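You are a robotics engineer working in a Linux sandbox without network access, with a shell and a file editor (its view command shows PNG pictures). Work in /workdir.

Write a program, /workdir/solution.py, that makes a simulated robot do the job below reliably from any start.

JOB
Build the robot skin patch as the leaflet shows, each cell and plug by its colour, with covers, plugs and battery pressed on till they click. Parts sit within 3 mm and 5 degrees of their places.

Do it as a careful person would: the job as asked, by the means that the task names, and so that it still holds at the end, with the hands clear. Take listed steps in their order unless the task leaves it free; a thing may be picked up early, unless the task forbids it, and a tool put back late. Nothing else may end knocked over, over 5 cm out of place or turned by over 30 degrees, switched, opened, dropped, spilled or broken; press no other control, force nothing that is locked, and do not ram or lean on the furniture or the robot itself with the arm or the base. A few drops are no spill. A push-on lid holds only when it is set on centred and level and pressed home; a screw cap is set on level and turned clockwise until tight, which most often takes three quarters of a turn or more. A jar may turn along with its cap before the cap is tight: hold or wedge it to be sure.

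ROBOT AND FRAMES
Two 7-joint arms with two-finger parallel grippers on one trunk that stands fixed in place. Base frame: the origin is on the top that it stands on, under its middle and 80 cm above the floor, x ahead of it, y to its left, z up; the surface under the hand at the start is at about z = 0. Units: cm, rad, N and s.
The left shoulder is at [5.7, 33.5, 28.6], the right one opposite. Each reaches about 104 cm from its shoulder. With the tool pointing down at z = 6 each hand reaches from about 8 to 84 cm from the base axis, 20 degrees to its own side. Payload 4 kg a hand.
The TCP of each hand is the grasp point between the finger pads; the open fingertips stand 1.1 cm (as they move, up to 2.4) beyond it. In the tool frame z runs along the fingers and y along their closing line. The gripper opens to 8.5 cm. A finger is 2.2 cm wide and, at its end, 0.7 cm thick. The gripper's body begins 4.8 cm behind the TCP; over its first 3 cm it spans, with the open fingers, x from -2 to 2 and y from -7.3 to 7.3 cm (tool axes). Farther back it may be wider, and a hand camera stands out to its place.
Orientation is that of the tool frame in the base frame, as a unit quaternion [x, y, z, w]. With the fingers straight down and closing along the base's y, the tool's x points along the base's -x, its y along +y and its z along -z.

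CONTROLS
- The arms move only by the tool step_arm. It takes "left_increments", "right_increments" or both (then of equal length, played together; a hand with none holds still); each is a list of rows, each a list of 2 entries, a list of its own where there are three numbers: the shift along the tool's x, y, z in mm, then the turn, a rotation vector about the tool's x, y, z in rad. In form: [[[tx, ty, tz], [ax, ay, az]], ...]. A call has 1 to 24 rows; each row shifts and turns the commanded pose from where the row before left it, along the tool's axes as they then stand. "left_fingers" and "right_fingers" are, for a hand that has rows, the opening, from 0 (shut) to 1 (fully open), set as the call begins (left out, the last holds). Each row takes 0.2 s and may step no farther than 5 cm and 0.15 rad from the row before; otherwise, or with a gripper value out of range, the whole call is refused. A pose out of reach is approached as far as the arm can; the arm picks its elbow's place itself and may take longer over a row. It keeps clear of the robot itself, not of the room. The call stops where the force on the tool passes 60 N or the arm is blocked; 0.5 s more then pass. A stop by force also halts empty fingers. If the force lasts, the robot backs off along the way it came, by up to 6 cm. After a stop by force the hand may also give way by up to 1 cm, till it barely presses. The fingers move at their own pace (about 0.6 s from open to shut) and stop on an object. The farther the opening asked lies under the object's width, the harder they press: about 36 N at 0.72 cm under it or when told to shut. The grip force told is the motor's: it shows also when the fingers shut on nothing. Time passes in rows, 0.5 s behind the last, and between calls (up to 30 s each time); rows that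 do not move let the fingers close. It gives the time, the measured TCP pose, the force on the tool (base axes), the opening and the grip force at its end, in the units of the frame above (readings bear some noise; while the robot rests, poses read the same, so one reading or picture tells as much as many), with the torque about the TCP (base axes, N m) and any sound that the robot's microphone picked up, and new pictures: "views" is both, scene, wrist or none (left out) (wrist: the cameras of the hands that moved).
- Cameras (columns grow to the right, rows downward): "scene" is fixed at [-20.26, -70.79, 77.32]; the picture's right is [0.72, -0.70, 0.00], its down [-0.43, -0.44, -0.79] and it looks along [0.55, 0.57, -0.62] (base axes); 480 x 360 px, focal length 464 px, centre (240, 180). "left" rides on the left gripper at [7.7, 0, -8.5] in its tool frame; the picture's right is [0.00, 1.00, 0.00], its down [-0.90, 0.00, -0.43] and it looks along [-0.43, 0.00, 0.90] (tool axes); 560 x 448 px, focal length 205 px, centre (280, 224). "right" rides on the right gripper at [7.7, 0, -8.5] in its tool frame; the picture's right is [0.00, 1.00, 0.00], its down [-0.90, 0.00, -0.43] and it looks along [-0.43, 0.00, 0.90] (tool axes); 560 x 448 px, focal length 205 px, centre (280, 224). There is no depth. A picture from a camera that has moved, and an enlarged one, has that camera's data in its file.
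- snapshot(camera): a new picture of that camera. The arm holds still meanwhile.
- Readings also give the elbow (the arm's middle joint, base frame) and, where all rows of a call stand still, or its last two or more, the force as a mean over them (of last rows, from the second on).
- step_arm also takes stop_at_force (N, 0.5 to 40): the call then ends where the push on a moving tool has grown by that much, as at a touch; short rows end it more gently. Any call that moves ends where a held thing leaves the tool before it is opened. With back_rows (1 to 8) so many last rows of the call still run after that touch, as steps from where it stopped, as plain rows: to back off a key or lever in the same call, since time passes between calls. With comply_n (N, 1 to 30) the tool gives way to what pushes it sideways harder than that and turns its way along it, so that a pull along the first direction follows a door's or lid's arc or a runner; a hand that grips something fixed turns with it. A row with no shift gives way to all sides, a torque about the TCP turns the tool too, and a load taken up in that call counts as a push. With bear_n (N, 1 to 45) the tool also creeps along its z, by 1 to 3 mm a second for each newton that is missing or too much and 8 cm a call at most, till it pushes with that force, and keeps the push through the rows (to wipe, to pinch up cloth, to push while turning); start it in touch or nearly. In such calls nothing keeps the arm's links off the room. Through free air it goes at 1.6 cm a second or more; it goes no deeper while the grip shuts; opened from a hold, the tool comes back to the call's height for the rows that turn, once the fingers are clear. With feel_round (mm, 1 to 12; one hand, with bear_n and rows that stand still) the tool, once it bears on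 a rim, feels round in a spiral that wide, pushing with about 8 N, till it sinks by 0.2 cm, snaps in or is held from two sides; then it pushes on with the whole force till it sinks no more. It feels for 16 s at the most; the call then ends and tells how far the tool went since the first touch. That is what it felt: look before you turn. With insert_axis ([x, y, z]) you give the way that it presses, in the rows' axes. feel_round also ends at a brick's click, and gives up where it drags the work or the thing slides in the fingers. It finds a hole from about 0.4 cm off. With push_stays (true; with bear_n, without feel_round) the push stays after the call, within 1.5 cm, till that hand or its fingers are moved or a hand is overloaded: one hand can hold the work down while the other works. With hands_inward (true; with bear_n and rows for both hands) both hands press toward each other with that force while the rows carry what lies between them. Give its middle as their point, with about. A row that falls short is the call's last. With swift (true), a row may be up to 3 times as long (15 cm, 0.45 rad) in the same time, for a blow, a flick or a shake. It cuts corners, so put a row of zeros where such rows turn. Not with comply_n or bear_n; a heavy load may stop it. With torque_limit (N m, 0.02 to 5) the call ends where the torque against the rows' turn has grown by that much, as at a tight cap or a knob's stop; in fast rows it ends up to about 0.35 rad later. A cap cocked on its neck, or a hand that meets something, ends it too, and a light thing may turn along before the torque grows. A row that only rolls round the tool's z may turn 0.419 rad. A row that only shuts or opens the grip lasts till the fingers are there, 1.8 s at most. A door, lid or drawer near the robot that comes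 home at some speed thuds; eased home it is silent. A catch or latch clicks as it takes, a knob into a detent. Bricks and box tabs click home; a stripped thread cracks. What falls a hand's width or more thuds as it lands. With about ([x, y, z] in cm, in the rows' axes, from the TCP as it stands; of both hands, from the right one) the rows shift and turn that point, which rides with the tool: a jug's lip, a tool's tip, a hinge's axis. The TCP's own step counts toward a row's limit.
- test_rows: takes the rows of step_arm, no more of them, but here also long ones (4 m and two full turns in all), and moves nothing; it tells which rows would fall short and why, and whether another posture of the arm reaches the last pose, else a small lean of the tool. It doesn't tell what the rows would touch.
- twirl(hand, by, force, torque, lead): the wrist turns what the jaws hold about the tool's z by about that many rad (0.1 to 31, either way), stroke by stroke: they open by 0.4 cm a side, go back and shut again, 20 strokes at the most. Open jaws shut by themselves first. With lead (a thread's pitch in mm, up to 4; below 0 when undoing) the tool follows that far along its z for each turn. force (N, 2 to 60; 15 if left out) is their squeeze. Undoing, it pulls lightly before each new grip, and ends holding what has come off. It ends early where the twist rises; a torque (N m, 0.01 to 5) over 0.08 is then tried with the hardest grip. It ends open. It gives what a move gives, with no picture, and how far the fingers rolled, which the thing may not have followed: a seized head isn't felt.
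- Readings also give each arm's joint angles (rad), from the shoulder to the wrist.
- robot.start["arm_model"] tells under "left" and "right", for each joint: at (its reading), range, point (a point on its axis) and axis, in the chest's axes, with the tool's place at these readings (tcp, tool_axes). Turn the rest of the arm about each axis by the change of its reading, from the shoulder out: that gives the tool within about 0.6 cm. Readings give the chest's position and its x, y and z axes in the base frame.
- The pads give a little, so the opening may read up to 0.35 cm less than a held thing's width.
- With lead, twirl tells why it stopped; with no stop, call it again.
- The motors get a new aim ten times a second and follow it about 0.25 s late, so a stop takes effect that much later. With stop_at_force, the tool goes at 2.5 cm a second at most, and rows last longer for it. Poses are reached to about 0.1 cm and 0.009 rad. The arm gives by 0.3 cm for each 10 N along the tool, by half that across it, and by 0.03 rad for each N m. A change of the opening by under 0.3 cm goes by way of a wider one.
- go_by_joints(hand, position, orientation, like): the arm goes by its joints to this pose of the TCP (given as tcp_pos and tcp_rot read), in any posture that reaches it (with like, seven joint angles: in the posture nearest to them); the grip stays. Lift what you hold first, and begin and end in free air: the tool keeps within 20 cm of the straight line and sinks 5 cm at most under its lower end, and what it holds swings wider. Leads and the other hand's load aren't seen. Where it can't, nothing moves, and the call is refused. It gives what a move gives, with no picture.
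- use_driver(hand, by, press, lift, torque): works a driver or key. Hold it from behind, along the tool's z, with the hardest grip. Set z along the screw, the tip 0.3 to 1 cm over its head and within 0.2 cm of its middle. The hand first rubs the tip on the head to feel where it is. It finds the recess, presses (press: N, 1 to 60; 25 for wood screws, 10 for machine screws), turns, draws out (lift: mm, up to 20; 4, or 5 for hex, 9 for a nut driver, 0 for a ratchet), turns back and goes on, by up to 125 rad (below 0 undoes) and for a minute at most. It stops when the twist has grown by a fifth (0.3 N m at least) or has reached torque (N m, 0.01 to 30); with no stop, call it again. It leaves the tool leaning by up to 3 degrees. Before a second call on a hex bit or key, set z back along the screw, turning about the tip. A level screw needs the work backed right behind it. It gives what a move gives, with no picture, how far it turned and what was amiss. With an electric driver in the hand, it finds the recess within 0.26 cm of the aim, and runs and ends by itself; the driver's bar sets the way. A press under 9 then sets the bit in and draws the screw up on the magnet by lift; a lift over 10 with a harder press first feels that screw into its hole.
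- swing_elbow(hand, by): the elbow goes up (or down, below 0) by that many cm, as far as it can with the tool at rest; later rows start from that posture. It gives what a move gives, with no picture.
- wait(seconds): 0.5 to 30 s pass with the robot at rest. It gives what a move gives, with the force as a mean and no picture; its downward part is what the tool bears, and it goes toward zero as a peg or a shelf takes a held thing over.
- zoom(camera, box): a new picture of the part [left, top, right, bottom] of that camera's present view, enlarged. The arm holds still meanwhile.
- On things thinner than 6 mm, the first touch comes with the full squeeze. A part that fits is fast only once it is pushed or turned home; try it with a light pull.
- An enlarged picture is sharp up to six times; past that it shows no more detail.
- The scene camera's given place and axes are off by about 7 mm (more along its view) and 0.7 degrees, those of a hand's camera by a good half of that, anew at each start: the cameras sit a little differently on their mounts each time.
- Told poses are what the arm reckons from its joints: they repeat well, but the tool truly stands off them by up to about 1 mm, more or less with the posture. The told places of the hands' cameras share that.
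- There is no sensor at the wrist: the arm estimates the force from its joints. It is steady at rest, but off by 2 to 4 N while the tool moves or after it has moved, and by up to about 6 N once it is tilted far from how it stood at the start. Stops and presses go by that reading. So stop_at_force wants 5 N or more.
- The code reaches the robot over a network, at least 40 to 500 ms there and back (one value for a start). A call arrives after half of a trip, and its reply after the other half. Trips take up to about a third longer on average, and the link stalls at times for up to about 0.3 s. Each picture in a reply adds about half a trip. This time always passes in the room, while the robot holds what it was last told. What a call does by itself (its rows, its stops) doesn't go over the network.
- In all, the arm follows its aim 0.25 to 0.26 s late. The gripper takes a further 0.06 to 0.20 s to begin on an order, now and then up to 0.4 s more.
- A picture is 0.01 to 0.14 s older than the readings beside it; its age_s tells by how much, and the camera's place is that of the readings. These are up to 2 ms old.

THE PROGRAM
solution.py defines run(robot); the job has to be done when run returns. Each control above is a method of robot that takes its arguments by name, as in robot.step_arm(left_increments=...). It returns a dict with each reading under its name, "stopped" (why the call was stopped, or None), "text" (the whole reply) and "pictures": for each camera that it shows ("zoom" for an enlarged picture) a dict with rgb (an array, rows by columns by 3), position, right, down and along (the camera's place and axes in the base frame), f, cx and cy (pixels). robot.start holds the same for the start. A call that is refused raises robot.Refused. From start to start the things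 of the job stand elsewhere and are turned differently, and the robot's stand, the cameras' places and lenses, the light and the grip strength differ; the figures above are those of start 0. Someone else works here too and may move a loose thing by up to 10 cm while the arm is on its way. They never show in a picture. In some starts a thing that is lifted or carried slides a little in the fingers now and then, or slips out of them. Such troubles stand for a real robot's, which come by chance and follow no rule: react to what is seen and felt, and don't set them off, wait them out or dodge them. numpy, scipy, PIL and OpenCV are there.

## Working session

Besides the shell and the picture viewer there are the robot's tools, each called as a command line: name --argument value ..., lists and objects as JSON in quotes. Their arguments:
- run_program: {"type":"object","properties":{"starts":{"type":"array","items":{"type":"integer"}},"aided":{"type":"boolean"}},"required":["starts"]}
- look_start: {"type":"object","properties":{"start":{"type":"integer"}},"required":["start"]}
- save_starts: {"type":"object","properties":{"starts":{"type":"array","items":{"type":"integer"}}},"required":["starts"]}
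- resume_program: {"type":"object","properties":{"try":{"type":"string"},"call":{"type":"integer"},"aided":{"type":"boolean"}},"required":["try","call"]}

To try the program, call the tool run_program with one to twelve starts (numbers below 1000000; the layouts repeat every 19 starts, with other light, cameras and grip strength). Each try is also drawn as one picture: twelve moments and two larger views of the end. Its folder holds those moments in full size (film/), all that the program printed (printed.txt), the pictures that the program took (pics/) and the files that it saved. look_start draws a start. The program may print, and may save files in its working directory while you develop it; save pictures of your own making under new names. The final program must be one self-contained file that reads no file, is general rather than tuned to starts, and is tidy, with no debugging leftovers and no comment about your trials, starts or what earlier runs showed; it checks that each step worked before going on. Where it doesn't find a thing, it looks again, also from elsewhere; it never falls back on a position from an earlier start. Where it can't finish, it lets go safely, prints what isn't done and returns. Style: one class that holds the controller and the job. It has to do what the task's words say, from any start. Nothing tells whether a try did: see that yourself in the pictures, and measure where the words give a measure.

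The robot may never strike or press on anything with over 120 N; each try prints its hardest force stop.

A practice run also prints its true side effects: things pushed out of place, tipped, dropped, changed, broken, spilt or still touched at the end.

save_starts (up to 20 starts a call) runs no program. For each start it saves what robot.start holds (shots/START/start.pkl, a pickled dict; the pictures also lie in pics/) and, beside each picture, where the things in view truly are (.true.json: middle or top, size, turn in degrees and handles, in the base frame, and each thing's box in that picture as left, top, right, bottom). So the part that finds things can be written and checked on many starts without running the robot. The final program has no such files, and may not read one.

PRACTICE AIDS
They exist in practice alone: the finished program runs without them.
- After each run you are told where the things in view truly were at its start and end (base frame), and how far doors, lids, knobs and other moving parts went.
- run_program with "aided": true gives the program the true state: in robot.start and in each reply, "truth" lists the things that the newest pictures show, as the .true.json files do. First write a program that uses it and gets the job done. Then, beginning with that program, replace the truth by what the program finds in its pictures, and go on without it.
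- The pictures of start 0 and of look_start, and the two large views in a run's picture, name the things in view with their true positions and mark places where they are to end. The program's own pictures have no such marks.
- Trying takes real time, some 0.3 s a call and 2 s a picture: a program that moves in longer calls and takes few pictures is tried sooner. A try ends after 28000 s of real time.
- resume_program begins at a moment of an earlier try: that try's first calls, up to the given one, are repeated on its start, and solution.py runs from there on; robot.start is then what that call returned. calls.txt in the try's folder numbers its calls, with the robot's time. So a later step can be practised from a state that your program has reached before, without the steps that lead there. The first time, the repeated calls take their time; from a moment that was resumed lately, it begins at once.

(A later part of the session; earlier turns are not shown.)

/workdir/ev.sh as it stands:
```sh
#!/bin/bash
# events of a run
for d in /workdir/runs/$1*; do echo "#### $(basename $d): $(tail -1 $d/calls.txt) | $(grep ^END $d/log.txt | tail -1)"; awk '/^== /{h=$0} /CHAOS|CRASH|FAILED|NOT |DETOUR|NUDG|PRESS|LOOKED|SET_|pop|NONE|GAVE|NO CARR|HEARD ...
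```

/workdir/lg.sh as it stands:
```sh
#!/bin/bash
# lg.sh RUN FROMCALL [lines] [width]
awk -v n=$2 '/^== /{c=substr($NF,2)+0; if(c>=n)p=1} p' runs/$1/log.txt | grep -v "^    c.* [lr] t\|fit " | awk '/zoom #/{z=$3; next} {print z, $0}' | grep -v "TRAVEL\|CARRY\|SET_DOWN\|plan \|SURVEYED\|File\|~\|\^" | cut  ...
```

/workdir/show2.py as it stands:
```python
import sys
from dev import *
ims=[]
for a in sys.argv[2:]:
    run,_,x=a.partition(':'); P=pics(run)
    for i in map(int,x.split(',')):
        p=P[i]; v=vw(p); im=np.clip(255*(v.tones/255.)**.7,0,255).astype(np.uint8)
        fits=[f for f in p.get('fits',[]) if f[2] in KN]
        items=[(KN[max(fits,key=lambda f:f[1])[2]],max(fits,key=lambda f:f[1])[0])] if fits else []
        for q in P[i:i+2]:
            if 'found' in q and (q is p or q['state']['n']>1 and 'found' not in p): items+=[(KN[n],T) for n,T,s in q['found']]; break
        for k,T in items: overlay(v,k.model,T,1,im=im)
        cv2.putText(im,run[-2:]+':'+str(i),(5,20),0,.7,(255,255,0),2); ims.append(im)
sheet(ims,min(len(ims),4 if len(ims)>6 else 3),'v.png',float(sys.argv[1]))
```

run_program --starts '[55,56,57,58,59,60,61,62,63,64,65,66]'

```text
start 55: the program ran to its end; ended at 1357 s after 706 calls; force stops 0; side effects: none; picture: runs/018_start55/film.png
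truly, at the start (base frame, cm): skin carrier middle [27.2, 2.7, 1.0], turned -86.0 degrees; range cell middle [31.2, 34.9, 1.5], turned -90.0 degrees; force cell middle [38.0, 28.1, 1.5], turned -90.0 degrees; heat cell middle [39.8, 43.1, 1.5], turned -20.0 degrees; force cell middle [28.4, 46.1, 1.4], turned -121.0 degrees; force cell middle [29.0, 23.3, 1.5], turned -2.0 degrees; range cell middle [38.0, 34.9, 1.5], turned -90.0 degrees; heat cell middle [35.1, 21.7, 1.5], turned 77.0 degrees; skin hub middle [22.3, -24.9, 1.5], turned -43.0 degrees; cell cover middle [40.2, -19.5, 1.5], turned -95.0 degrees; cell cover middle [39.6, -26.5, 1.5], turned -95.0 degrees; cell cover middle [40.6, -35.7, 1.5], turned -104.0 degrees; cell cover middle [30.5, -49.5, 0.9], turned -69.0 degrees; cell cover middle [32.7, -18.9, 1.5], turned -95.0 degrees; cell cover middle [32.1, -25.8, 1.5], turned -95.0 degrees; cell cover middle [31.5, -32.8, 1.5], turned -95.0 degrees
truly, at the end (base frame, cm): skin carrier middle [27.2, 2.7, 1.0], turned -86.0 degrees; range cell middle [27.0, 6.7, 2.3], turned -146.0 degrees; force cell middle [31.6, 9.8, 2.3], turned -147.0 degrees; heat cell middle [22.3, 3.5, 2.3], turned -87.0 degrees; force cell middle [26.6, 12.2, 2.3], turned 154.0 degrees; force cell middle [27.3, 1.1, 2.3], turned -26.0 degrees; range cell middle [22.0, 9.1, 2.3], turned 154.0 degrees; heat cell middle [32.0, 4.2, 2.3], turned 34.0 degrees; skin hub middle [30.6, -6.3, 2.3], turned -86.0 degrees; cell cover middle [27.3, 1.1, 2.4], turned -86.0 degrees; cell cover middle [31.6, 9.8, 2.4], turned -26.0 degrees; cell cover middle [21.9, 9.2, 2.4], turned -86.0 degrees; cell cover middle [22.3, 3.6, 2.4], turned 34.0 degrees; cell cover middle [27.0,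 6.7, 2.4], turned -86.0 degrees; cell cover middle [32.0, 4.2, 2.4], turned -146.0 degrees; cell cover middle [26.6, 12.3, 2.4], turned 34.0 degrees
The skin patch is built.

start 56: the program ran to its end; ended at 1162 s after 650 calls; force stops 0; side effects: none; picture: runs/018_start56/film.png
truly, at the start (base frame, cm): skin carrier middle [29.8, 4.8, 1.0], turned -91.0 degrees; range cell middle [31.2, 39.9, 1.5], turned -90.0 degrees; force cell middle [41.0, 33.6, 1.5], turned -13.0 degrees; heat cell middle [42.3, 49.9, 1.3], turned 58.0 degrees; force cell middle [31.2, 46.7, 1.5], turned -90.0 degrees; force cell middle [32.6, 35.0, 1.5], turned -157.0 degrees; range cell middle [42.1, 38.8, 1.4], turned 179.0 degrees; heat cell middle [34.7, 24.2, 1.5], turned -74.0 degrees; skin hub middle [20.0, -19.6, 1.5], turned 81.0 degrees; cell cover middle [38.2, -13.0, 1.5], turned -90.0 degrees; cell cover middle [38.2, -20.0, 1.5], turned -90.0 degrees; cell cover middle [38.2, -27.0, 1.5], turned -90.0 degrees; cell cover middle [39.2, -38.2, 1.4], turned 165.0 degrees; cell cover middle [30.7, -13.0, 1.5], turned -90.0 degrees; cell cover middle [30.7, -20.0, 1.5], turned -90.0 degrees; cell cover middle [30.7, -27.0, 1.5], turned -90.0 degrees
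truly, at the end (base frame, cm): skin carrier middle [29.8, 4.8, 1.0], turned -91.0 degrees; range cell middle [29.9, 8.8, 2.3], turned 29.0 degrees; force cell middle [34.8, 11.4, 2.3], turned -151.0 degrees; heat cell middle [25.0, 6.0, 2.3], turned -151.0 degrees; force cell middle [30.0, 14.3, 2.3], turned 149.0 degrees; force cell middle [29.8, 3.1, 2.3], turned 149.0 degrees; range cell middle [25.1, 11.7, 2.3], turned 29.0 degrees; heat cell middle [34.7, 5.8, 2.3], turned -91.0 degrees; skin hub middle [32.4, -4.5, 2.3], turned -91.0 degrees; cell cover middle [29.8, 3.2, 2.4], turned -91.0 degrees; cell cover middle [34.8, 11.5, 2.4], turned -91.0 degrees; cell cover middle [25.0, 6.1, 2.4], turned -151.0 degrees; cell cover middle [29.9, 8.8, 2.4], turned -92.0 degrees; cell cover middle [34.7, 5.9, 2.4], turned -151.0 degrees; cell cover middle [30.0, 14.4, 2.4], turned 29.0 degrees; terminator plug middle [28.8, -4.4, 3.7], turned 176.0 degrees
The skin patch is built.

start 57: the program ran to its end; ended at 2308 s after 1185 calls; force stops 0; side effects: none; picture: runs/018_start57/film.png
truly, at the start (base frame, cm): skin carrier middle [28.1, 2.6, 1.0], turned -90.0 degrees; range cell middle [27.5, 33.3, 1.5], turned 5.0 degrees; force cell middle [38.4, 29.1, 1.5], turned -90.0 degrees; heat cell middle [33.7, 46.0, 1.5], turned -104.0 degrees; force cell middle [27.7, 41.9, 1.5], turned -175.0 degrees; force cell middle [29.2, 27.9, 1.5], turned -89.0 degrees; range cell middle [38.3, 35.9, 1.5], turned -90.0 degrees; heat cell middle [33.3, 21.7, 1.5], turned -97.0 degrees; skin hub middle [22.7, -24.7, 1.5], turned -7.0 degrees; cell cover middle [40.8, -17.8, 1.4], turned -12.0 degrees; cell cover middle [37.3, -26.6, 1.5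], turned -94.0 degrees; cell cover middle [38.6, -34.8, 1.5], turned -70.0 degrees; cell cover middle [36.0, -43.1, 1.5], turned 67.0 degrees; cell cover middle [30.3, -19.1, 1.5], turned -94.0 degrees; cell cover middle [29.8, -26.1, 1.5], turned -94.0 degrees; cell cover middle [29.3, -33.1, 1.5], turned -94.0 degrees
truly, at the end (base frame, cm): skin carrier middle [28.1, 2.6, 1.0], turned -90.0 degrees; force cell middle [32.9, 9.4, 2.3], turned -150.0 degrees; heat cell middle [33.0, 3.8, 2.3], turned -149.0 degrees; force cell middle [28.1, 1.0, 2.3], turned -149.0 degrees; range cell middle [23.2, 9.3, 2.3], turned -150.0 degrees; heat cell middle [23.3, 3.8, 2.3], turned 90.0 degrees; skin hub middle [31.0, -6.6, 2.3], turned -89.0 degrees; cell cover middle [28.1, 1.0, 2.4], turned 150.0 degrees; cell cover middle [32.9, 9.4, 2.4], turned -30.0 degrees; cell cover middle [28.1, 12.2, 2.4], turned 30.0 degrees; cell cover middle [23.2, 9.3, 2.4], turned 90.0 degrees; cell cover middle [28.1, 6.6, 2.4], turned -90.0 degrees; cell cover middle [33.0, 3.8, 2.4], turned -151.0 degrees; cell cover middle [23.3, 3.7, 2.4], turned 31.0 degrees; terminator plug middle [27.4, -6.6, 3.7], turned 108.0 degrees; lamp plug middle [30.8, -6.6, 4.0], turned -72.0 degrees
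The skin patch is built.

start 58: the program ran to its end; ended at 1957 s after 969 calls; force stops 0; side effects: none; picture: runs/018_start58/film.png
truly, at the start (base frame, cm): skin carrier middle [26.3, 0.4, 1.0], turned 1.0 degrees; range cell middle [31.2, 34.9, 1.5], turned -90.0 degrees; force cell middle [36.4, 21.5, 1.5], turned -96.0 degrees; heat cell middle [37.2, 46.8, 1.2], turned -13.0 degrees; force cell middle [34.2, 40.2, 1.5], turned -38.0 degrees; force cell middle [30.8, 24.5, 1.5], turned -150.0 degrees; range cell middle [38.0, 34.9, 1.5], turned -90.0 degrees; heat cell middle [39.0, 16.3, 1.3], turned -62.0 degrees; skin hub middle [21.4, -22.8, 1.5], turned -8.0 degrees; cell cover middle [38.1, -17.2, 1.5], turned -95.0 degrees; cell cover middle [37.4, -24.1, 1.5], turned -95.0 degrees; cell cover middle [38.2, -34.4, 1.5], turned -51.0 degrees; cell cover middle [36.2, -47.7, 0.9], turned -97.0 degrees; cell cover middle [30.6, -16.5, 1.5], turned -95.0 degrees; cell cover middle [29.9, -23.4, 1.5], turned -95.0 degrees; cell cover middle [29.3, -30.4, 1.5], turned -95.0 degrees
truly, at the end (base frame, cm): skin carrier middle [26.3, 0.4, 1.0], turned 1.0 degrees; range cell middle [22.3, 0.3, 2.3], turned 121.0 degrees; force cell middle [27.9, 0.4, 2.3], turned -59.0 degrees; heat cell middle [25.2, -4.5, 2.3], turned -119.0 degrees; force cell middle [16.7, 0.2, 2.3], turned -119.0 degrees; force cell middle [19.4, 5.1, 2.3], turned -179.0 degrees; range cell middle [19.6, -4.6, 2.3], turned 61.0 degrees; heat cell middle [25.0, 5.2, 2.3], turned -59.0 degrees; skin hub middle [35.5, 3.4, 2.3], turned 1.0 degrees; cell cover middle [27.9, 0.5, 2.4], turned -119.0 degrees; cell cover middle [19.4, 5.1, 2.4],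 turned 61.0 degrees; cell cover middle [19.6, -4.6, 2.4], turned 61.0 degrees; cell cover middle [25.2, -4.4, 2.4], turned -59.0 degrees; cell cover middle [22.3, 0.3, 2.4], turned -59.0 degrees; cell cover middle [25.0, 5.3, 2.4], turned 1.0 degrees; cell cover middle [16.7, 0.2, 2.4], turned -59.0 degrees
The skin patch is built.

start 59: the program ran to its end; ended at 1097 s after 674 calls; force stops 0; side effects: none; picture: runs/018_start59/film.png
truly, at the start (base frame, cm): skin carrier middle [27.3, -4.4, 1.0], turned -96.0 degrees; range cell middle [29.7, 27.3, 1.5], turned -155.0 degrees; force cell middle [38.0, 23.1, 1.5], turned -90.0 degrees; heat cell middle [40.9, 36.0, 1.5], turned 147.0 degrees; force cell middle [34.3, 35.9, 1.5], turned 169.0 degrees; force cell middle [32.0, 14.9, 1.5], turned -109.0 degrees; range cell middle [38.0, 29.9, 1.5], turned -90.0 degrees; heat cell middle [40.6, 13.1, 1.5], turned -18.0 degrees; skin hub middle [19.2, -32.2, 1.4], turned 61.0 degrees; cell cover middle [38.2, -23.0, 1.5], turned -90.0 degrees; cell cover middle [38.2, -30.0, 1.5], turned -90.0 degrees; cell cover middle [38.2, -37.0, 1.5], turned -90.0 degrees; cell cover middle [29.0, -53.9, 0.9], turned -48.0 degrees; cell cover middle [30.7, -23.0, 1.5], turned -90.0 degrees; cell cover middle [30.7, -30.0, 1.5], turned -90.0 degrees; cell cover middle [30.7, -37.0, 1.5], turned -90.0 degrees
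truly, at the end (base frame, cm): skin carrier middle [27.3, -4.3, 1.0], turned -96.0 degrees; range cell middle [27.8, -0.4, 2.3], turned 143.0 degrees; force cell middle [32.9, 1.8, 2.3], turned -156.0 degrees; heat cell middle [22.7, -2.6, 2.3], turned -97.0 degrees; force cell middle [28.4, 5.2, 2.3], turned 84.0 degrees; force cell middle [27.2, -6.0, 2.3], turned -156.0 degrees; range cell middle [23.2, 2.9, 2.3], turned -157.0 degrees; heat cell middle [32.3, -3.7, 2.3], turned -36.0 degrees; skin hub middle [29.1, -13.8, 2.3], turned -96.0 degrees; cell cover middle [27.2, -5.9, 2.4], turned -96.0 degrees; cell cover middle [32.9, 1.9, 2.4], turned -97.0 degrees; cell cover middle [23.3, 2.9, 2.4], turned -96.0 degrees; cell cover middle [22.6, -2.6, 2.4], turned 24.0 degrees; cell cover middle [27.8, -0.4, 2.4], turned -96.0 degrees; cell cover middle [32.3, -3.7, 2.4], turned 143.0 degrees; cell cover middle [28.4, 5.2, 2.4], turned 24.0 degrees
The skin patch is built.

start 60: the program ran to its end; ended at 1248 s after 657 calls; force stops 0; side effects: none; picture: runs/018_start60/film.png
truly, at the start (base frame, cm): skin carrier middle [23.8, -12.4, 1.0], turned -95.0 degrees; range cell middle [27.2, 18.8, 1.5], turned 103.0 degrees; force cell middle [31.3, 12.4, 1.5], turned -157.0 degrees; heat cell middle [31.4, 30.2, 1.5], turned 127.0 degrees; force cell middle [26.2, 26.7, 1.5], turned -90.0 degrees; force cell middle [26.2, 13.1, 1.5], turned -90.0 degrees; range cell middle [36.1, 18.1, 1.5], turned 87.0 degrees; heat cell middle [33.0, 6.3, 1.5], turned -90.0 degrees; skin hub middle [18.4, -35.9, 1.5], turned -1.0 degrees; cell cover middle [33.1, -31.7, 1.5], turned -91.0 degrees; cell cover middle [33.0, -38.7, 1.5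], turned -91.0 degrees; cell cover middle [32.8, -45.7, 1.5], turned -91.0 degrees; cell cover middle [32.8, -64.3, 0.9], turned 119.0 degrees; cell cover middle [25.6, -31.5, 1.5], turned -91.0 degrees; cell cover middle [25.5, -38.5, 1.5], turned -91.0 degrees; cell cover middle [25.3, -45.5, 1.5], turned -91.0 degrees
truly, at the end (base frame, cm): skin carrier middle [23.8, -12.4, 1.0], turned -95.0 degrees; force cell middle [29.2, -6.1, 2.3], turned -155.0 degrees; heat cell middle [19.0, -10.8, 2.3], turned 85.0 degrees; range cell middle [19.5, -5.2, 2.3], turned 85.0 degrees; heat cell middle [28.7, -11.6, 2.3], turned -95.0 degrees; skin hub middle [25.8, -21.8, 2.3], turned -95.0 degrees; cell cover middle [23.6, -14.0, 2.4], turned -95.0 degrees; cell cover middle [29.2, -6.0, 2.4], turned 25.0 degrees; cell cover middle [19.5, -5.2, 2.4], turned -95.0 degrees; cell cover middle [19.0, -10.8, 2.4], turned -155.0 degrees; cell cover middle [24.1, -8.4, 2.4], turned -35.0 degrees; cell cover middle [28.7, -11.6, 2.4], turned -94.0 degrees; cell cover middle [24.6, -2.8, 2.4], turned 26.0 degrees; terminator plug middle [22.2, -21.5, 3.7], turned -134.0 degrees; lamp plug middle [25.6, -21.8, 4.0], turned 98.0 degrees; aerial plug middle [28.9, -22.1, 5.2], turned 175.0 degrees
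The skin patch is built.

start 61: the program ran to its end; ended at 1057 s after 619 calls; force stops 0; side effects: none; picture: runs/018_start61/film.png
truly, at the start (base frame, cm): skin carrier middle [30.4, -7.3, 1.0], turned -86.0 degrees; range cell middle [31.2, 24.9, 1.5], turned -90.0 degrees; force cell middle [41.4, 17.8, 1.5], turned 11.0 degrees; heat cell middle [41.8, 36.9, 1.2], turned -19.0 degrees; force cell middle [31.2, 31.7, 1.5], turned -90.0 degrees; force cell middle [30.4, 15.8, 1.5], turned 5.0 degrees; range cell middle [36.3, 29.4, 1.5], turned 15.0 degrees; heat cell middle [35.7, 11.5, 1.5], turned 0.0 degrees; skin hub middle [21.1, -31.8, 1.5], turned -15.0 degrees; cell cover middle [38.0, -26.9, 1.5], turned -71.0 degrees; cell cover middle [37.0, -33.9, 1.5], turned -84.0 degrees; cell cover middle [39.6, -39.8, 1.5], turned -178.0 degrees; cell cover middle [37.7, -50.2, 1.5], turned 105.0 degrees; cell cover middle [28.8, -27.7, 1.5], turned -84.0 degrees; cell cover middle [29.5, -34.7, 1.5], turned -84.0 degrees; cell cover middle [30.3, -41.6, 1.5], turned -84.0 degrees
truly, at the end (base frame, cm): skin carrier middle [30.4, -7.3, 1.0], turned -86.0 degrees; range cell middle [30.1, -3.4, 2.3], turned -146.0 degrees; force cell middle [34.8, -0.3, 2.3], turned 34.0 degrees; heat cell middle [25.5, -6.5, 2.3], turned -146.0 degrees; force cell middle [29.8, 2.2, 2.3], turned -146.0 degrees; force cell middle [30.5, -9.0, 2.3], turned -26.0 degrees; range cell middle [25.1, -0.9, 2.3], turned -27.0 degrees; heat cell middle [35.2, -5.8, 2.3], turned -26.0 degrees; skin hub middle [33.9, -16.3, 2.3], turned -86.0 degrees; cell cover middle [30.5, -8.9, 2.4], turned 34.0 degrees; cell cover middle [34.8, -0.2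, 2.4], turned 34.0 degrees; cell cover middle [29.8, 2.2, 2.4], turned -26.0 degrees; cell cover middle [30.1, -3.4, 2.4], turned -86.0 degrees; cell cover middle [35.2, -5.8, 2.4], turned -26.0 degrees; terminator plug middle [30.3, -16.5, 3.7], turned 168.0 degrees; lamp plug middle [33.6, -16.3, 4.0], turned -4.0 degrees
The skin patch is built.

start 62: the program ran to its end; ended at 1007 s after 616 calls; force stops 0; side effects: none; picture: runs/018_start62/film.png
truly, at the start (base frame, cm): skin carrier middle [26.0, -5.8, 1.0], turned -175.0 degrees; range cell middle [31.1, 26.7, 1.5], turned 0.0 degrees; force cell middle [37.5, 16.2, 1.5], turned -53.0 degrees; heat cell middle [36.4, 38.5, 1.5], turned -87.0 degrees; force cell middle [28.9, 39.8, 1.5], turned 64.0 degrees; force cell middle [31.3, 15.9, 1.5], turned 165.0 degrees; range cell middle [37.1, 33.5, 1.5], turned 73.0 degrees; heat cell middle [38.9, 8.4, 0.9], turned -66.0 degrees; skin hub middle [19.1, -32.3, 1.4], turned -52.0 degrees; cell cover middle [39.8, -23.1, 1.5], turned -161.0 degrees; cell cover middle [38.1, -29.4, 1.5], turned -85.0 degrees; cell cover middle [39.0, -39.9, 1.5], turned -160.0 degrees; cell cover middle [31.8, -55.0, 0.9], turned 118.0 degrees; cell cover middle [30.0, -23.1, 1.5], turned -85.0 degrees; cell cover middle [30.7, -30.1, 1.5], turned -85.0 degrees; cell cover middle [31.3, -37.1, 1.5], turned -85.0 degrees
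truly, at the end (base frame, cm): skin carrier middle [26.0, -5.8, 1.0], turned -175.0 degrees; range cell middle [29.9, -5.5, 2.3], turned -55.0 degrees; force cell middle [33.2, -10.1, 2.3], turned -115.0 degrees; heat cell middle [26.7, -0.9, 2.3], turned -175.0 degrees; force cell middle [35.6, -5.0, 2.3], turned 5.0 degrees; force cell middle [24.3, -6.0, 2.3], turned 125.0 degrees; range cell middle [32.3, -0.4, 2.3], turned 125.0 degrees; heat cell middle [27.6, -10.6, 2.3], turned -55.0 degrees; skin hub middle [17.0, -9.5, 2.3], turned -175.0 degrees; cell cover middle [24.4, -6.0, 2.4], turned -175.0 degrees; cell cover middle [33.2, -10.1, 2.4], turned -115.0 degrees; cell cover middle [32.3, -0.4, 2.4], turned -55.0 degrees; cell cover middle [26.7, -0.9, 2.4], turned -175.0 degrees; cell cover middle [29.9, -5.5, 2.4], turned -115.0 degrees; cell cover middle [27.6, -10.6, 2.4], turned 5.0 degrees; cell cover middle [35.5, -5.0, 2.4], turned 5.0 degrees
The skin patch is built.

start 63: the program ran to its end; ended at 1132 s after 672 calls; force stops 0; side effects: none; picture: runs/018_start63/film.png
truly, at the start (base frame, cm): skin carrier middle [28.9, 1.9, 1.0], turned -86.0 degrees; range cell middle [31.2, 34.9, 1.5], turned -90.0 degrees; force cell middle [33.3, 22.7, 1.5], turned -70.0 degrees; heat cell middle [42.3, 46.1, 1.3], turned -140.0 degrees; force cell middle [31.2, 41.7, 1.5], turned -90.0 degrees; force cell middle [31.2, 28.1, 1.5], turned -90.0 degrees; range cell middle [38.8, 29.8, 1.5], turned 40.0 degrees; heat cell middle [41.2, 18.6, 1.5], turned -70.0 degrees; skin hub middle [20.1, -29.6, 1.5], turned -120.0 degrees; cell cover middle [38.2, -18.0, 1.5], turned -90.0 degrees; cell cover middle [38.2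, -25.0, 1.5], turned -90.0 degrees; cell cover middle [40.9, -35.3, 1.5], turned 92.0 degrees; cell cover middle [35.5, -43.4, 1.4], turned 103.0 degrees; cell cover middle [30.7, -18.0, 1.5], turned -90.0 degrees; cell cover middle [30.7, -25.0, 1.5], turned -90.0 degrees; cell cover middle [30.7, -32.0, 1.5], turned -90.0 degrees
truly, at the end (base frame, cm): skin carrier middle [28.9, 1.9, 1.0], turned -86.0 degrees; range cell middle [23.7, 8.3, 2.3], turned -146.0 degrees; force cell middle [29.0, 0.2, 2.3], turned -26.0 degrees; heat cell middle [24.1, 2.7, 2.3], turned -146.0 degrees; force cell middle [28.3, 11.4, 2.3], turned -146.0 degrees; force cell middle [33.3, 9.0, 2.3], turned -146.0 degrees; range cell middle [28.7, 5.8, 2.3], turned -26.0 degrees; heat cell middle [33.7, 3.4, 2.3], turned -86.0 degrees; skin hub middle [32.3, -7.2, 2.3], turned -86.0 degrees; cell cover middle [29.1, 0.3, 2.4], turned -86.0 degrees; cell cover middle [33.3, 9.0, 2.4], turned -26.0 degrees; cell cover middle [23.6, 8.3, 2.4], turned 154.0 degrees; cell cover middle [24.0, 2.7, 2.4], turned -146.0 degrees; cell cover middle [28.7, 5.9, 2.4], turned -86.0 degrees; cell cover middle [33.7, 3.4, 2.4], turned -146.0 degrees; cell cover middle [28.3, 11.4, 2.4], turned 94.0 degrees
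The skin patch is built.

start 64: the program ran to its end; ended at 1303 s after 715 calls; force stops 0; side effects: none; picture: runs/018_start64/film.png
truly, at the start (base frame, cm): skin carrier middle [28.0, 1.4, 1.0], turned -1.0 degrees; range cell middle [33.1, 35.3, 1.5], turned 95.0 degrees; force cell middle [38.0, 28.1, 1.5], turned -90.0 degrees; heat cell middle [39.2, 45.2, 1.5], turned 152.0 degrees; force cell middle [25.8, 45.2, 1.5], turned 67.0 degrees; force cell middle [31.2, 28.1, 1.5], turned -90.0 degrees; range cell middle [42.5, 38.7, 1.3], turned -171.0 degrees; heat cell middle [38.8, 16.1, 1.2], turned 93.0 degrees; skin hub middle [21.5, -27.6, 1.5], turned -45.0 degrees; cell cover middle [42.1, -18.9, 1.4], turned -179.0 degrees; cell cover middle [38.2, -25.0, 1.5], turned -90.0 degrees; cell cover middle [39.8, -33.8, 1.5], turned 145.0 degrees; cell cover middle [36.7, -41.2, 1.5], turned -121.0 degrees; cell cover middle [30.7, -18.0, 1.5], turned -90.0 degrees; cell cover middle [30.7, -25.0, 1.5], turned -90.0 degrees; cell cover middle [30.7, -32.0, 1.5], turned -90.0 degrees
truly, at the end (base frame, cm): skin carrier middle [28.0, 1.4, 1.0], turned -1.0 degrees; range cell middle [24.0, 1.5, 2.3], turned 58.0 degrees; force cell middle [18.4, 1.7, 2.3], turned -122.0 degrees; heat cell middle [26.7, -3.4, 2.3], turned 118.0 degrees; force cell middle [21.4, 6.4, 2.3], turned -1.0 degrees; force cell middle [29.6, 1.3, 2.3], turned -121.0 degrees; range cell middle [21.1, -3.3, 2.3], turned 180.0 degrees; heat cell middle [26.9, 6.3, 2.3], turned 119.0 degrees; skin hub middle [37.3, 4.0, 2.3], turned -1.0 degrees; cell cover middle [26.9, 6.3, 2.4], turned -61.0 degrees; cell cover middle [26.7, -3.4, 2.4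], turned 58.0 degrees; cell cover middle [29.6, 1.4, 2.4], turned -62.0 degrees; cell cover middle [24.0, 1.5, 2.4], turned -61.0 degrees; cell cover middle [21.1, -3.3, 2.4], turned 59.0 degrees; terminator plug middle [37.2, 0.4, 3.7], turned -162.0 degrees; lamp plug middle [37.3, 3.8, 4.0], turned -59.0 degrees
The skin patch is built.

start 65: the program ran to its end; ended at 1123 s after 638 calls; force stops 0; side effects: none; picture: runs/018_start65/film.png
truly, at the start (base frame, cm): skin carrier middle [31.0, 0.0, 1.0], turned -90.0 degrees; range cell middle [31.2, 34.9, 1.5], turned -90.0 degrees; force cell middle [38.0, 28.1, 1.5], turned -90.0 degrees; heat cell middle [36.2, 43.4, 1.5], turned -19.0 degrees; force cell middle [25.2, 46.7, 1.3], turned -168.0 degrees; force cell middle [32.4, 28.8, 1.5], turned -47.0 degrees; range cell middle [39.6, 33.4, 1.5], turned -2.0 degrees; heat cell middle [37.2, 18.8, 1.5], turned -54.0 degrees; skin hub middle [19.6, -31.4, 1.4], turned 79.0 degrees; cell cover middle [40.1, -21.2, 1.5], turned -81.0 degrees; cell cover middle [38.4, -27.6, 1.5], turned -87.0 degrees; cell cover middle [38.8, -34.6, 1.5], turned -87.0 degrees; cell cover middle [31.5, -50.6, 0.9], turned -126.0 degrees; cell cover middle [32.1, -21.7, 1.5], turned 113.0 degrees; cell cover middle [30.9, -28.0, 1.5], turned -87.0 degrees; cell cover middle [32.6, -35.7, 1.5], turned 15.0 degrees
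truly, at the end (base frame, cm): skin carrier middle [31.0, 0.0, 1.0], turned -90.0 degrees; range cell middle [31.0, 4.0, 2.3], turned -150.0 degrees; force cell middle [35.9, 6.8, 2.3], turned -150.0 degrees; heat cell middle [26.2, 1.2, 2.3], turned -90.0 degrees; force cell middle [31.0, 9.6, 2.3], turned -90.0 degrees; force cell middle [31.0, -1.6, 2.3], turned -90.0 degrees; range cell middle [26.1, 6.8, 2.3], turned -150.0 degrees; heat cell middle [35.9, 1.2, 2.3], turned -90.0 degrees; skin hub middle [33.9, -9.1, 2.3], turned -90.0 degrees; cell cover middle [31.0, -1.6, 2.4], turned -90.0 degrees; cell cover middle [35.8, 6.8, 2.4], turned -90.0 degrees; cell cover middle [31.0, 9.6, 2.4], turned 30.0 degrees; cell cover middle [26.1, 1.2, 2.4], turned -30.0 degrees; cell cover middle [31.0, 4.0, 2.4], turned 90.0 degrees; cell cover middle [35.8, 1.2, 2.4], turned -90.0 degrees; cell cover middle [26.1, 6.8, 2.4], turned 30.0 degrees
The skin patch is built.

start 66: the program ran to its end; ended at 840 s after 536 calls; force stops 0; side effects: none; picture: runs/018_start66/film.png
truly, at the start (base frame, cm): skin carrier middle [25.5, 0.8, 1.0], turned -165.0 degrees; range cell middle [34.0, 35.0, 1.5], turned 35.0 degrees; force cell middle [39.3, 27.8, 1.5], turned -89.0 degrees; heat cell middle [39.1, 41.4, 1.5], turned -89.0 degrees; force cell middle [32.3, 41.3, 1.5], turned -89.0 degrees; force cell middle [32.5, 25.1, 1.5], turned -129.0 degrees; range cell middle [39.2, 34.6, 1.5], turned -89.0 degrees; heat cell middle [39.4, 21.0, 1.5], turned -89.0 degrees; skin hub middle [20.0, -29.2, 1.5], turned -75.0 degrees; cell cover middle [38.2, -18.0, 1.5], turned -90.0 degrees; cell cover middle [38.2, -25.0, 1.5], turned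 -90.0 degrees; cell cover middle [38.2, -32.0, 1.5], turned -90.0 degrees; cell cover middle [40.1, -42.0, 1.4], turned 113.0 degrees; cell cover middle [30.7, -18.0, 1.5], turned -90.0 degrees; cell cover middle [31.9, -26.2, 1.5], turned -176.0 degrees; cell cover middle [30.7, -32.0, 1.5], turned -90.0 degrees
truly, at the end (base frame, cm): skin carrier middle [25.5, 0.8, 1.0], turned -165.0 degrees; range cell middle [29.4, 1.8, 2.3], turned -45.0 degrees; force cell middle [33.3, -2.2, 2.3], turned -165.0 degrees; heat cell middle [25.4, 5.7, 2.3], turned -165.0 degrees; force cell middle [34.8, 3.2, 2.3], turned -165.0 degrees; force cell middle [24.0, 0.3, 2.3], turned 135.0 degrees; range cell middle [30.9, 7.2, 2.3], turned -165.0 degrees; heat cell middle [27.9, -3.6, 2.3], turned -165.0 degrees; skin hub middle [17.3, -4.2, 2.3], turned -165.0 degrees; cell cover middle [27.9, -3.6, 2.4], turned -45.0 degrees; cell cover middle [33.3, -2.2, 2.4], turned -166.0 degrees; cell cover middle [30.8, 7.2, 2.4], turned 15.0 degrees; cell cover middle [25.4, 5.8, 2.4], turned -165.0 degrees; cell cover middle [29.4, 1.8, 2.4], turned -105.0 degrees; cell cover middle [23.9, 0.4, 2.4], turned -165.0 degrees; cell cover middle [34.8, 3.2, 2.4], turned -45.0 degrees
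The skin patch is built.
```

```bash
cd /workdir; for d in runs/018*; do echo "$(basename $d) chaos $(grep -c CHAOS $d/log.txt) thud $(grep -c thud $d/log.txt) pickfail $(grep -c 'PICK FAILED' $d/log.txt) seatfail $(grep -c 'seat FAILED' $d/log.txt) detour $(grep -c DETOUR $d/log.txt) nudge $(grep -c NUDGED $d/log.txt) adopt $(grep -c ADOPT $d/log.txt) gaveup $(grep -c 'GAVE UP' $d/log.txt) snaps $(grep -c snap $d/log.txt) pop $(grep -c 'pop' $d/log.txt) surveys $(grep -c ^SURV $d/log.txt) maxtry $(grep ^END $d/log.txt | grep -o 'try [0-9]*' | sort -k2 -n | tail -1) $(grep ^END $d/log.txt | tail -1 | grep -o 'cpu.*')"; done; ls runs/018_start55 runs/018_start55/film
```

```text
018_start55 chaos 2 thud 0 pickfail 2 seatfail 3 detour 3 nudge 0 adopt 0 gaveup 0 snaps 11 pop 0 surveys 2 maxtry try 4 cpu 163 real 2267
018_start56 chaos 4 thud 0 pickfail 0 seatfail 0 detour 1 nudge 0 adopt 0 gaveup 0 snaps 11 pop 0 surveys 2 maxtry try 4 cpu 152 real 1998
018_start57 chaos 9 thud 0 pickfail 3 seatfail 0 detour 5 nudge 0 adopt 2 gaveup 1 snaps 12 pop 1 surveys 29 maxtry try 10 cpu 650 real 3832
018_start58 chaos 8 thud 0 pickfail 1 seatfail 0 detour 2 nudge 0 adopt 1 gaveup 0 snaps 11 pop 0 surveys 25 maxtry try 5 cpu 457 real 3194
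018_start59 chaos 5 thud 0 pickfail 1 seatfail 0 detour 3 nudge 0 adopt 0 gaveup 0 snaps 11 pop 0 surveys 2 maxtry try 3 cpu 175 real 1985
018_start60 chaos 5 thud 0 pickfail 0 seatfail 0 detour 2 nudge 0 adopt 0 gaveup 0 snaps 11 pop 0 surveys 2 maxtry try 3 cpu 188 real 2191
018_start61 chaos 4 thud 0 pickfail 0 seatfail 0 detour 2 nudge 0 adopt 0 gaveup 0 snaps 11 pop 0 surveys 2 maxtry try 6 cpu 134 real 1875
018_start62 chaos 4 thud 0 pickfail 0 seatfail 0 detour 2 nudge 0 adopt 0 gaveup 0 snaps 11 pop 0 surveys 2 maxtry try 3 cpu 132 real 1888
018_start63 chaos 6 thud 0 pickfail 0 seatfail 0 detour 2 nudge 1 adopt 0 gaveup 0 snaps 13 pop 1 surveys 2 maxtry try 3 cpu 195 real 2052
018_start64 chaos 5 thud 0 pickfail 1 seatfail 0 detour 2 nudge 0 adopt 0 gaveup 0 snaps 11 pop 0 surveys 4 maxtry try 4 cpu 284 real 2274
018_start65 chaos 4 thud 0 pickfail 1 seatfail 0 detour 2 nudge 0 adopt 0 gaveup 0 snaps 11 pop 0 surveys 2 maxtry try 4 cpu 139 real 1941
018_start66 chaos 1 thud 0 pickfail 0 seatfail 0 detour 0 nudge 0 adopt 0 gaveup 0 snaps 11 pop 0 surveys 2 maxtry try 2 cpu 115 real 1563
runs/018_start55:
calls.txt
film
film.png
log.txt
pics
pics.pkl
printed.txt
solution.py

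runs/018_start55/film:
00_0s.png
01_56s.png
02_103s.png
03_169s.png
04_234s.png
05_324s.png
06_449s.png
07_620s.png
08_859s.png
09_1006s.png
10_1176s.png
11_1357s.png
```

```bash
cd /workdir && ./ev.sh 018_start63 150 | tail -42; echo; ./ev.sh 018_start57 150 | grep -v SURV | tail -60
```

```text
  TRAVEL FAILED [33.21, 9.01, 9.03] tilt 0.0 yaw 64.6 [0.5, 0.6, -0.4, 1.9, 0.3, 0.8, -0.3]
  CARRY NONE
  LOOKED AROUND [34.9, -3.3, 8.8]
  SET_DOWN
== cover [-6.8, 4.8] c323
  CHAOS cover at [33.0, 2.5, 5.9] tilt 7 oncarrier [-0.2, 4.1]
  TRAVEL FAILED [33.21, 9.01, 9.63] tilt 0.0 yaw 64.6 [0.6, 0.7, -0.6, 1.7, 0.5, 1.0, 0.2]
  CARRY NONE
  LOOKED AROUND [32.9, 2.5, 9.0]
  SET_DOWN
== cover [-6.8, 4.8] c344
    c354 r t580.7 1 [32.71, 2.0, 5.69] F[1.1, -0.4, -0.4] w4.16 {'fingers': 0.0}  ['heard: pop, pop']
  PRESS_HOME False
  PRESS_HOME True
  PRESS_HOME True
== cover [-9.6, 0.0] c382
  CHAOS cover at [29.3, -7.2, 5.7] tilt 5 oncarrier [9.0, -0.4]
  TRAVEL FAILED [27.99, 11.64, 9.01] tilt 9.0 yaw 124.6 [0.5, 0.5, -0.5, 2.0, 0.4, 0.8, 0.1]
  CARRY NONE
  LOOKED AROUND [29.2, -7.2, 8.7]
  SET_DOWN
== hub [9.2, 2.8] c467
  CHAOS hub at [32.4, -7.1, 7.2] tilt 0 oncarrier [9.2, 2.7]
  TRAVEL FAILED [32.61, -7.08, 9.59] tilt 36.0 yaw 4.6 [0.4, 0.8, -0.2, 1.5, -0.2, 1.4, -0.4]
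  CARRY NONE
  LOOKED AROUND [32.5, -7.1, 10.2]
  SET_DOWN
== red plug [9.2, -0.8] c515
  DETOUR NONE
  LOOKED AROUND [26.1, 31.6, 2.4]
  NUDGED
== red plug [9.2, -0.8] c533
  LOOKED AROUND [29.1, -7.2, 4.0]
== black plug [9.2, 6.0] c583
  CHAOS black plug at [30.5, 8.7, 6.9] tilt 34 oncarrier [-7.1, 1.1]
  TRAVEL FAILED [35.88, -6.94, 10.94] tilt 9.0 yaw -11.0 [0.4, 0.5, -0.4, 1.9, 0.1, 0.9, -0.5]
  CARRY NONE
  LOOKED AROUND [31.4, 8.3, 9.5]
  SET_DOWN
== black plug [9.2, 6.0] c605
  DETOUR left 3.0 w1.7 pick [30.2, 8.73, 5.97] tilt 2.1 yaw -64.7 place [32.0, 22.21, 3.62] tilt 15.0 yaw 60.0 level 0>0
  SET_DOWN

  PRESS_HOME True
  ADOPT PRESS
== hub [9.2, 2.8] c542
    c554 r t950.8 14 [26.31, -16.96, 8.2] F[-0.9, 1.7, 1.1] w0.0  STOP stopped in row 8 (right hand): the held thing left the tool 
  TRAVEL FAILED [31.08, -6.6, 9.66] tilt 27.0 yaw 0.2 [0.5, 0.6, -0.3, 2.1, 0.2, 0.9, -0.2]
  CARRY NONE
  LOOKED AROUND [26.5, -16.9, 5.8]
  SET_DOWN
== red plug [9.2, -0.8] c587
  CHAOS red plug at [25.2, 2.4, 7.7] tilt 5 oncarrier [0.3, -2.9]
  TRAVEL FAILED [27.37, -7.33, 11.08] tilt 27.0 yaw -89.3 [0.8, 0.7, -0.4, 1.7, 0.3, 1.3, 0.0]
  CARRY NONE
  LOOKED AROUND [25.2, 2.4, 10.7]
  SET_DOWN
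== yellow plug [9.2, 2.6] c630
  TRAVEL FAILED [14.73, 20.88, 6.78] tilt 63.8 yaw 12.5 [2.5, 0.6, 0.8, 2.3, 0.7, 0.5, -1.8]
  PICK FAILED
== yellow plug [9.2, 2.6] c639
  TRAVEL FAILED [14.73, 20.91, 6.81] tilt 63.5 yaw 12.5 [-0.7, -0.6, -2.3, 2.3, 0.7, 0.4, -1.7]
  PICK FAILED
== yellow plug [9.2, 2.6] c652
  TRAVEL FAILED [14.95, 20.96, 7.19] tilt 45.7 yaw -167.7 [1.1, 0.7, -0.9, 2.1, 1.3, 1.3, 0.2]
  PICK FAILED
== black plug [9.2, 6.0] c736
  DETOUR left 7.0 w5.72 pick [20.01, 23.36, 2.49] tilt 30.0 yaw 2.2 place [33.27, 25.06, 3.05] tilt 15.0 yaw -30.0 level 0>0
  SET_DOWN
== black plug [9.2, 6.0] c755
  CHAOS black plug at [33.9, 3.8, 7.2] tilt 70 oncarrier [-2.8, 5.7]
  TRAVEL FAILED [35.54, -5.2, 10.79] tilt 45.0 yaw -134.3 [-0.4, 1.1, -1.2, 1.8, 0.3, 0.9, 0.7]
  CARRY NONE
  LOOKED AROUND [33.7, 1.3, 10.5]
  SET_DOWN
== black plug [9.2, 6.0] c777
  DETOUR left 5.6 w1.7 pick [32.95, -0.02, 4.27] tilt 30.0 yaw -69.0 place [26.11, -19.15, 3.69] tilt 0.0 yaw 30.0 level 0>0
    c791 l t1470.6 3 [33.96, 0.23, 6.02] F[-2.1, 0.9, -0.7] w1.65   ['heard: pop']
  SET_DOWN
  PRESS_HOME False
  PRESS_HOME False
  PRESS_HOME True
== yellow plug [9.2, 2.6] c816
  DETOUR left 6.7 w3.4011243352929608 pick [17.09, 20.66, 2.77] tilt 30.0 yaw -77.3 place [30.16, 21.11, 3.41] tilt 15.0 yaw -0.0 level 0>0
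  SET_DOWN
== yellow plug [9.2, 2.6] c904
  CHAOS yellow plug at [30.8, -6.6, 9.0] tilt 0 oncarrier [9.2, 2.6]
  TRAVEL FAILED [31.29, -4.62, 10.34] tilt 63.0 yaw -104.3 [-0.4, 1.3, -1.2, 2.2, 0.4, 0.1, 1.2]
  CARRY NONE
  LOOKED AROUND [30.8, -6.6, 11.9]
  SET_DOWN
== yellow plug [9.2, 2.6] c925
  PRESS_HOME False
  LOOKED AROUND [30.8, -6.6, 3.9]
  GAVE UP yellow plug
  ADOPT PRESS
== yellow plug [9.2, 2.6] c938
  LOOKED AROUND [30.9, -7.0, 4.7]
== yellow plug [9.2, 2.6] c957
  LOOKED AROUND [30.6, -7.7, 3.5]
== yellow plug [9.2, 2.6] c1030
  LOOKED AROUND [31.0, -6.8, 4.7]
== yellow plug [9.2, 2.6] c1127
```

View /workdir/runs/018_start63/film.png

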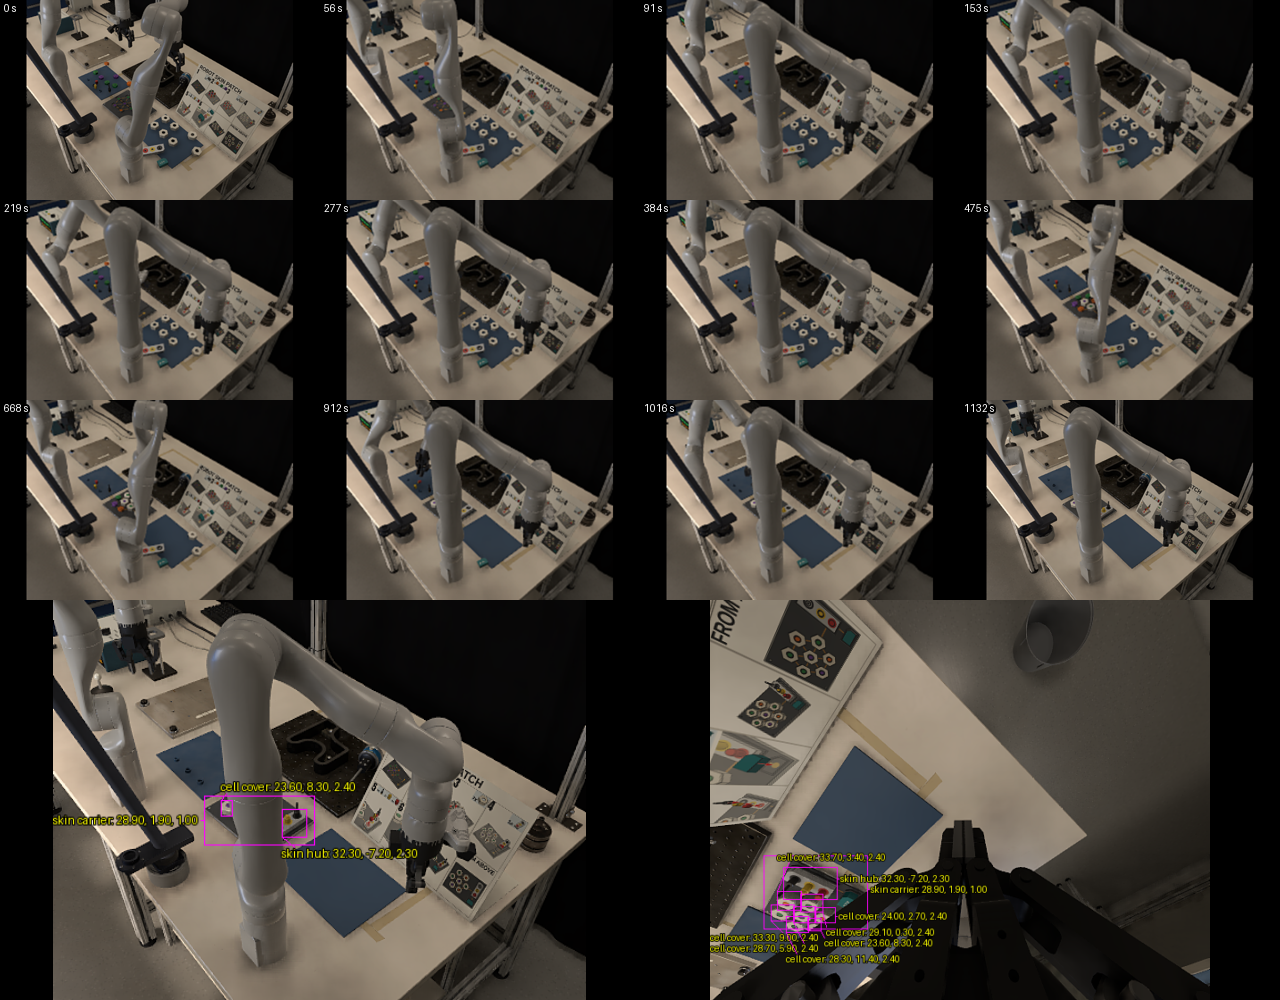

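```bash
cd /workdir && ./lg.sh 018_start63 515 22 330; echo; ./lg.sh 018_start57 925 48 220
```

```text
 == red plug [9.2, -0.8] c515
#147   seen yellow plug [23.3, 28.2, 2.4] t0 s0.68; red plug [26.1, 31.6, 2.4] t0 s0.65; holder [23.8, 38.6, 1.0] t0 s0.35
#147   DETOUR NONE
#149   seen black plug [28.0, 20.4, 2.4] t1 s0.56; yellow plug [23.3, 28.2, 2.4] t179 s0.50; holder [24.0, 24.6, 1.0] t0 s0.41; holder [23.8, 38.4, 1.0] t0 s0.36; red plug [28.2, 31.7, 1.5] t91 s0.49; holder [24.0, 31.5, 1.0] t0 s0.60
#149   LOOKED AROUND [26.1, 31.6, 2.4]
#149   NUDGED
#149 END red plug False try 1 cpu 151 real 1629
#149 == red plug [9.2, -0.8] c533
#151   seen 
#153   seen 
#153   LOOKED AROUND [29.1, -7.2, 4.0]
#153 END red plug False try 2 cpu 159 real 1665
#153 == red plug [9.2, -0.8] c541
#155   seen yellow plug [23.3, 28.2, 2.4] t0 s0.69; red plug [28.2, 31.7, 1.5] t90 s0.61; holder [23.8, 38.6, 1.0] t0 s0.37; holder [24.0, 31.5, 1.1] t0 s0.54
#159   seat ok togo [-0.03, -0.06, 0.05] clicks 8
#159 END red plug True try 3 cpu 163 real 1732
#159 == yellow plug [9.2, 2.6] c562
#161   seen yellow plug [23.3, 28.2, 2.4] t0 s0.65; holder [24.1, 24.5, 1.0] t0 s0.38; holder [24.0, 31.5, 1.0] t0 s0.60
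#165   seat ok togo [0.04, -0.03, 0.22] clicks 9
#165 END yellow plug True try 1 cpu 166 real 1790
#165 == black plug [9.2, 6.0] c583
#167   seen black plug [28.1, 20.4, 2.4] t0 s0.72; holder [24.0, 24.4, 1.0] t0 s0.41

 == yellow plug [9.2, 2.6] c925
#267   seen yellow plug [30.7, -6.8, 5.0] t6 s0.43
#267   PRESS_HOME False
#269   seen black plug [25.4, -19.6, 1.5] t89 s0.40; yellow plug [30.9, -7.0, 4.7] t11 s0.35
#269   LOOKED AROUND [30.8, -6.6, 3.9]
#269   GAVE UP yellow plug
#269   ADOPT PRESS
#269 END yellow plug False try 6 cpu 438 real 2955
#269 == yellow plug [9.2, 2.6] c938
#271   seen 
#273   seen black plug [25.4, -19.6, 1.5] t90 s0.42; black plug [24.9, 8.7, 5.2] t6 s0.37
#273   LOOKED AROUND [30.9, -7.0, 4.7]
#273 END yellow plug False try 7 cpu 453 real 2997
#278   seen holder [24.4, 39.3, 1.0] t0 s0.33; holder [24.4, 32.4, 1.1] t0 s0.51; holder [24.5, 25.4, 1.0] t0 s0.40; yellow plug [30.6, -7.7, 3.5] t3 s0.36
#278 == yellow plug [9.2, 2.6] c957
#280   seen 
#282   seen black plug [25.4, -19.6, 1.5] t90 s0.44
#282   LOOKED AROUND [30.6, -7.7, 3.5]
#282 END yellow plug False try 8 cpu 482 real 3086
#287   seen holder [24.2, 39.5, 1.0] t0 s0.34; holder [24.4, 32.4, 1.1] t0 s0.50; holder [24.5, 25.4, 1.0] t0 s0.40; yellow plug [30.7, -7.8, 3.5] t4 s0.35
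#292   seen battery [21.4, -35.2, 1.6] t1 s0.64; black plug [25.3, -19.6, 1.4] t91 s0.59; yellow plug [30.7, -6.9, 4.7] t7 s0.41
#297   seen battery [21.4, -35.2, 1.6] t0 s0.62; black plug [25.3, -19.6, 1.4] t89 s0.57; yellow plug [30.7, -7.0, 4.6] t16 s0.39
#302   seen holder [24.1, 39.3, 1.0] t0 s0.30; holder [24.4, 32.4, 1.0] t0 s0.48; holder [24.5, 25.4, 1.0] t0 s0.37
#307   seen yellow plug [31.0, -6.8, 4.7] t12 s0.48; holder [24.1, 39.4, 1.0] t0 s0.34; holder [24.3, 32.3, 1.0] t0 s0.51; holder [24.5, 25.3, 1.0] t0 s0.45
#312   seen battery [21.4, -35.2, 1.6] t2 s0.65; black plug [25.3, -19.5, 1.4] t89 s0.60; yellow plug [30.9, -6.9, 4.6] t6 s0.46
#312 == yellow plug [9.2, 2.6] c1030
#317   seen battery [21.4, -35.2, 1.6] t1 s0.66; black plug [25.3, -19.6, 1.4] t89 s0.63; yellow plug [30.8, -7.0, 4.7] t5 s0.42
#322   seen yellow plug [30.8, -6.8, 4.6] t10 s0.44; holder [24.2, 39.5, 1.0] t0 s0.35; holder [24.3, 32.4, 1.1] t0 s0.48; holder [24.5, 25.4, 1.0] t0 s0.42
#327   seen holder [24.2, 39.6, 1.0] t0 s0.34; holder [24.3, 32.4, 1.1] t0 s0.44; holder [24.5, 25.5, 1.0] t0 s0.38
#332   seen battery [21.4, -35.2, 1.5] t1 s0.64; black plug [25.3, -19.5, 1.4] t90 s0.57; yellow plug [30.7, -6.9, 4.8] t17 s0.39
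#337   seen battery [21.3, -35.2, 1.5] t1 s0.65; black plug [25.3, -19.5, 1.4] t89 s0.59; yellow plug [30.8, -6.8, 4.5] t9 s0.46
#342   seen yellow plug [31.0, -6.8, 4.7] t11 s0.45; holder [24.1, 39.4, 1.0] t0 s0.38; holder [24.3, 32.3, 1.1] t0 s0.45; holder [24.5, 25.3, 1.0] t0 s0.44
#344   seen 
#346   seen black plug [25.4, -19.6, 1.5] t89 s0.45
#346   LOOKED AROUND [31.0, -6.8, 4.7]
#346 END yellow plug False try 9 cpu 628 real 3617
#346 == black plug [9.2, 6.0] c1103
#348   seen black plug [25.3, -19.6, 1.4] t89 s0.63
#352   seat ok togo [-0.02, 0.06, 0.22] clicks 9
#352 END black plug True try 4 cpu 631 real 3691
#352 == yellow plug [9.2, 2.6] c1127
#357   seen battery [21.4, -35.2, 1.6] t1 s0.67; yellow plug [30.7, -6.9, 4.6] t7 s0.45
#359   seen yellow plug [30.6, -6.9, 4.5] t9 s0.52
#363   seat ok togo [0.02, -0.01, 0.2] clicks 10
#363 END yellow plug True try 10 cpu 647 real 3784
#363 == battery [9.2, -6.8] c1159
#365   seen battery [21.3, -35.3, 1.6] t1 s0.64
#369   seat ok togo [-0.05, -0.08, 0.01] clicks 11
```

```bash
cd /workdir && python show2.py 0.8 018_start57:266,267,270,271,358,359
```

```text
(no output)
```

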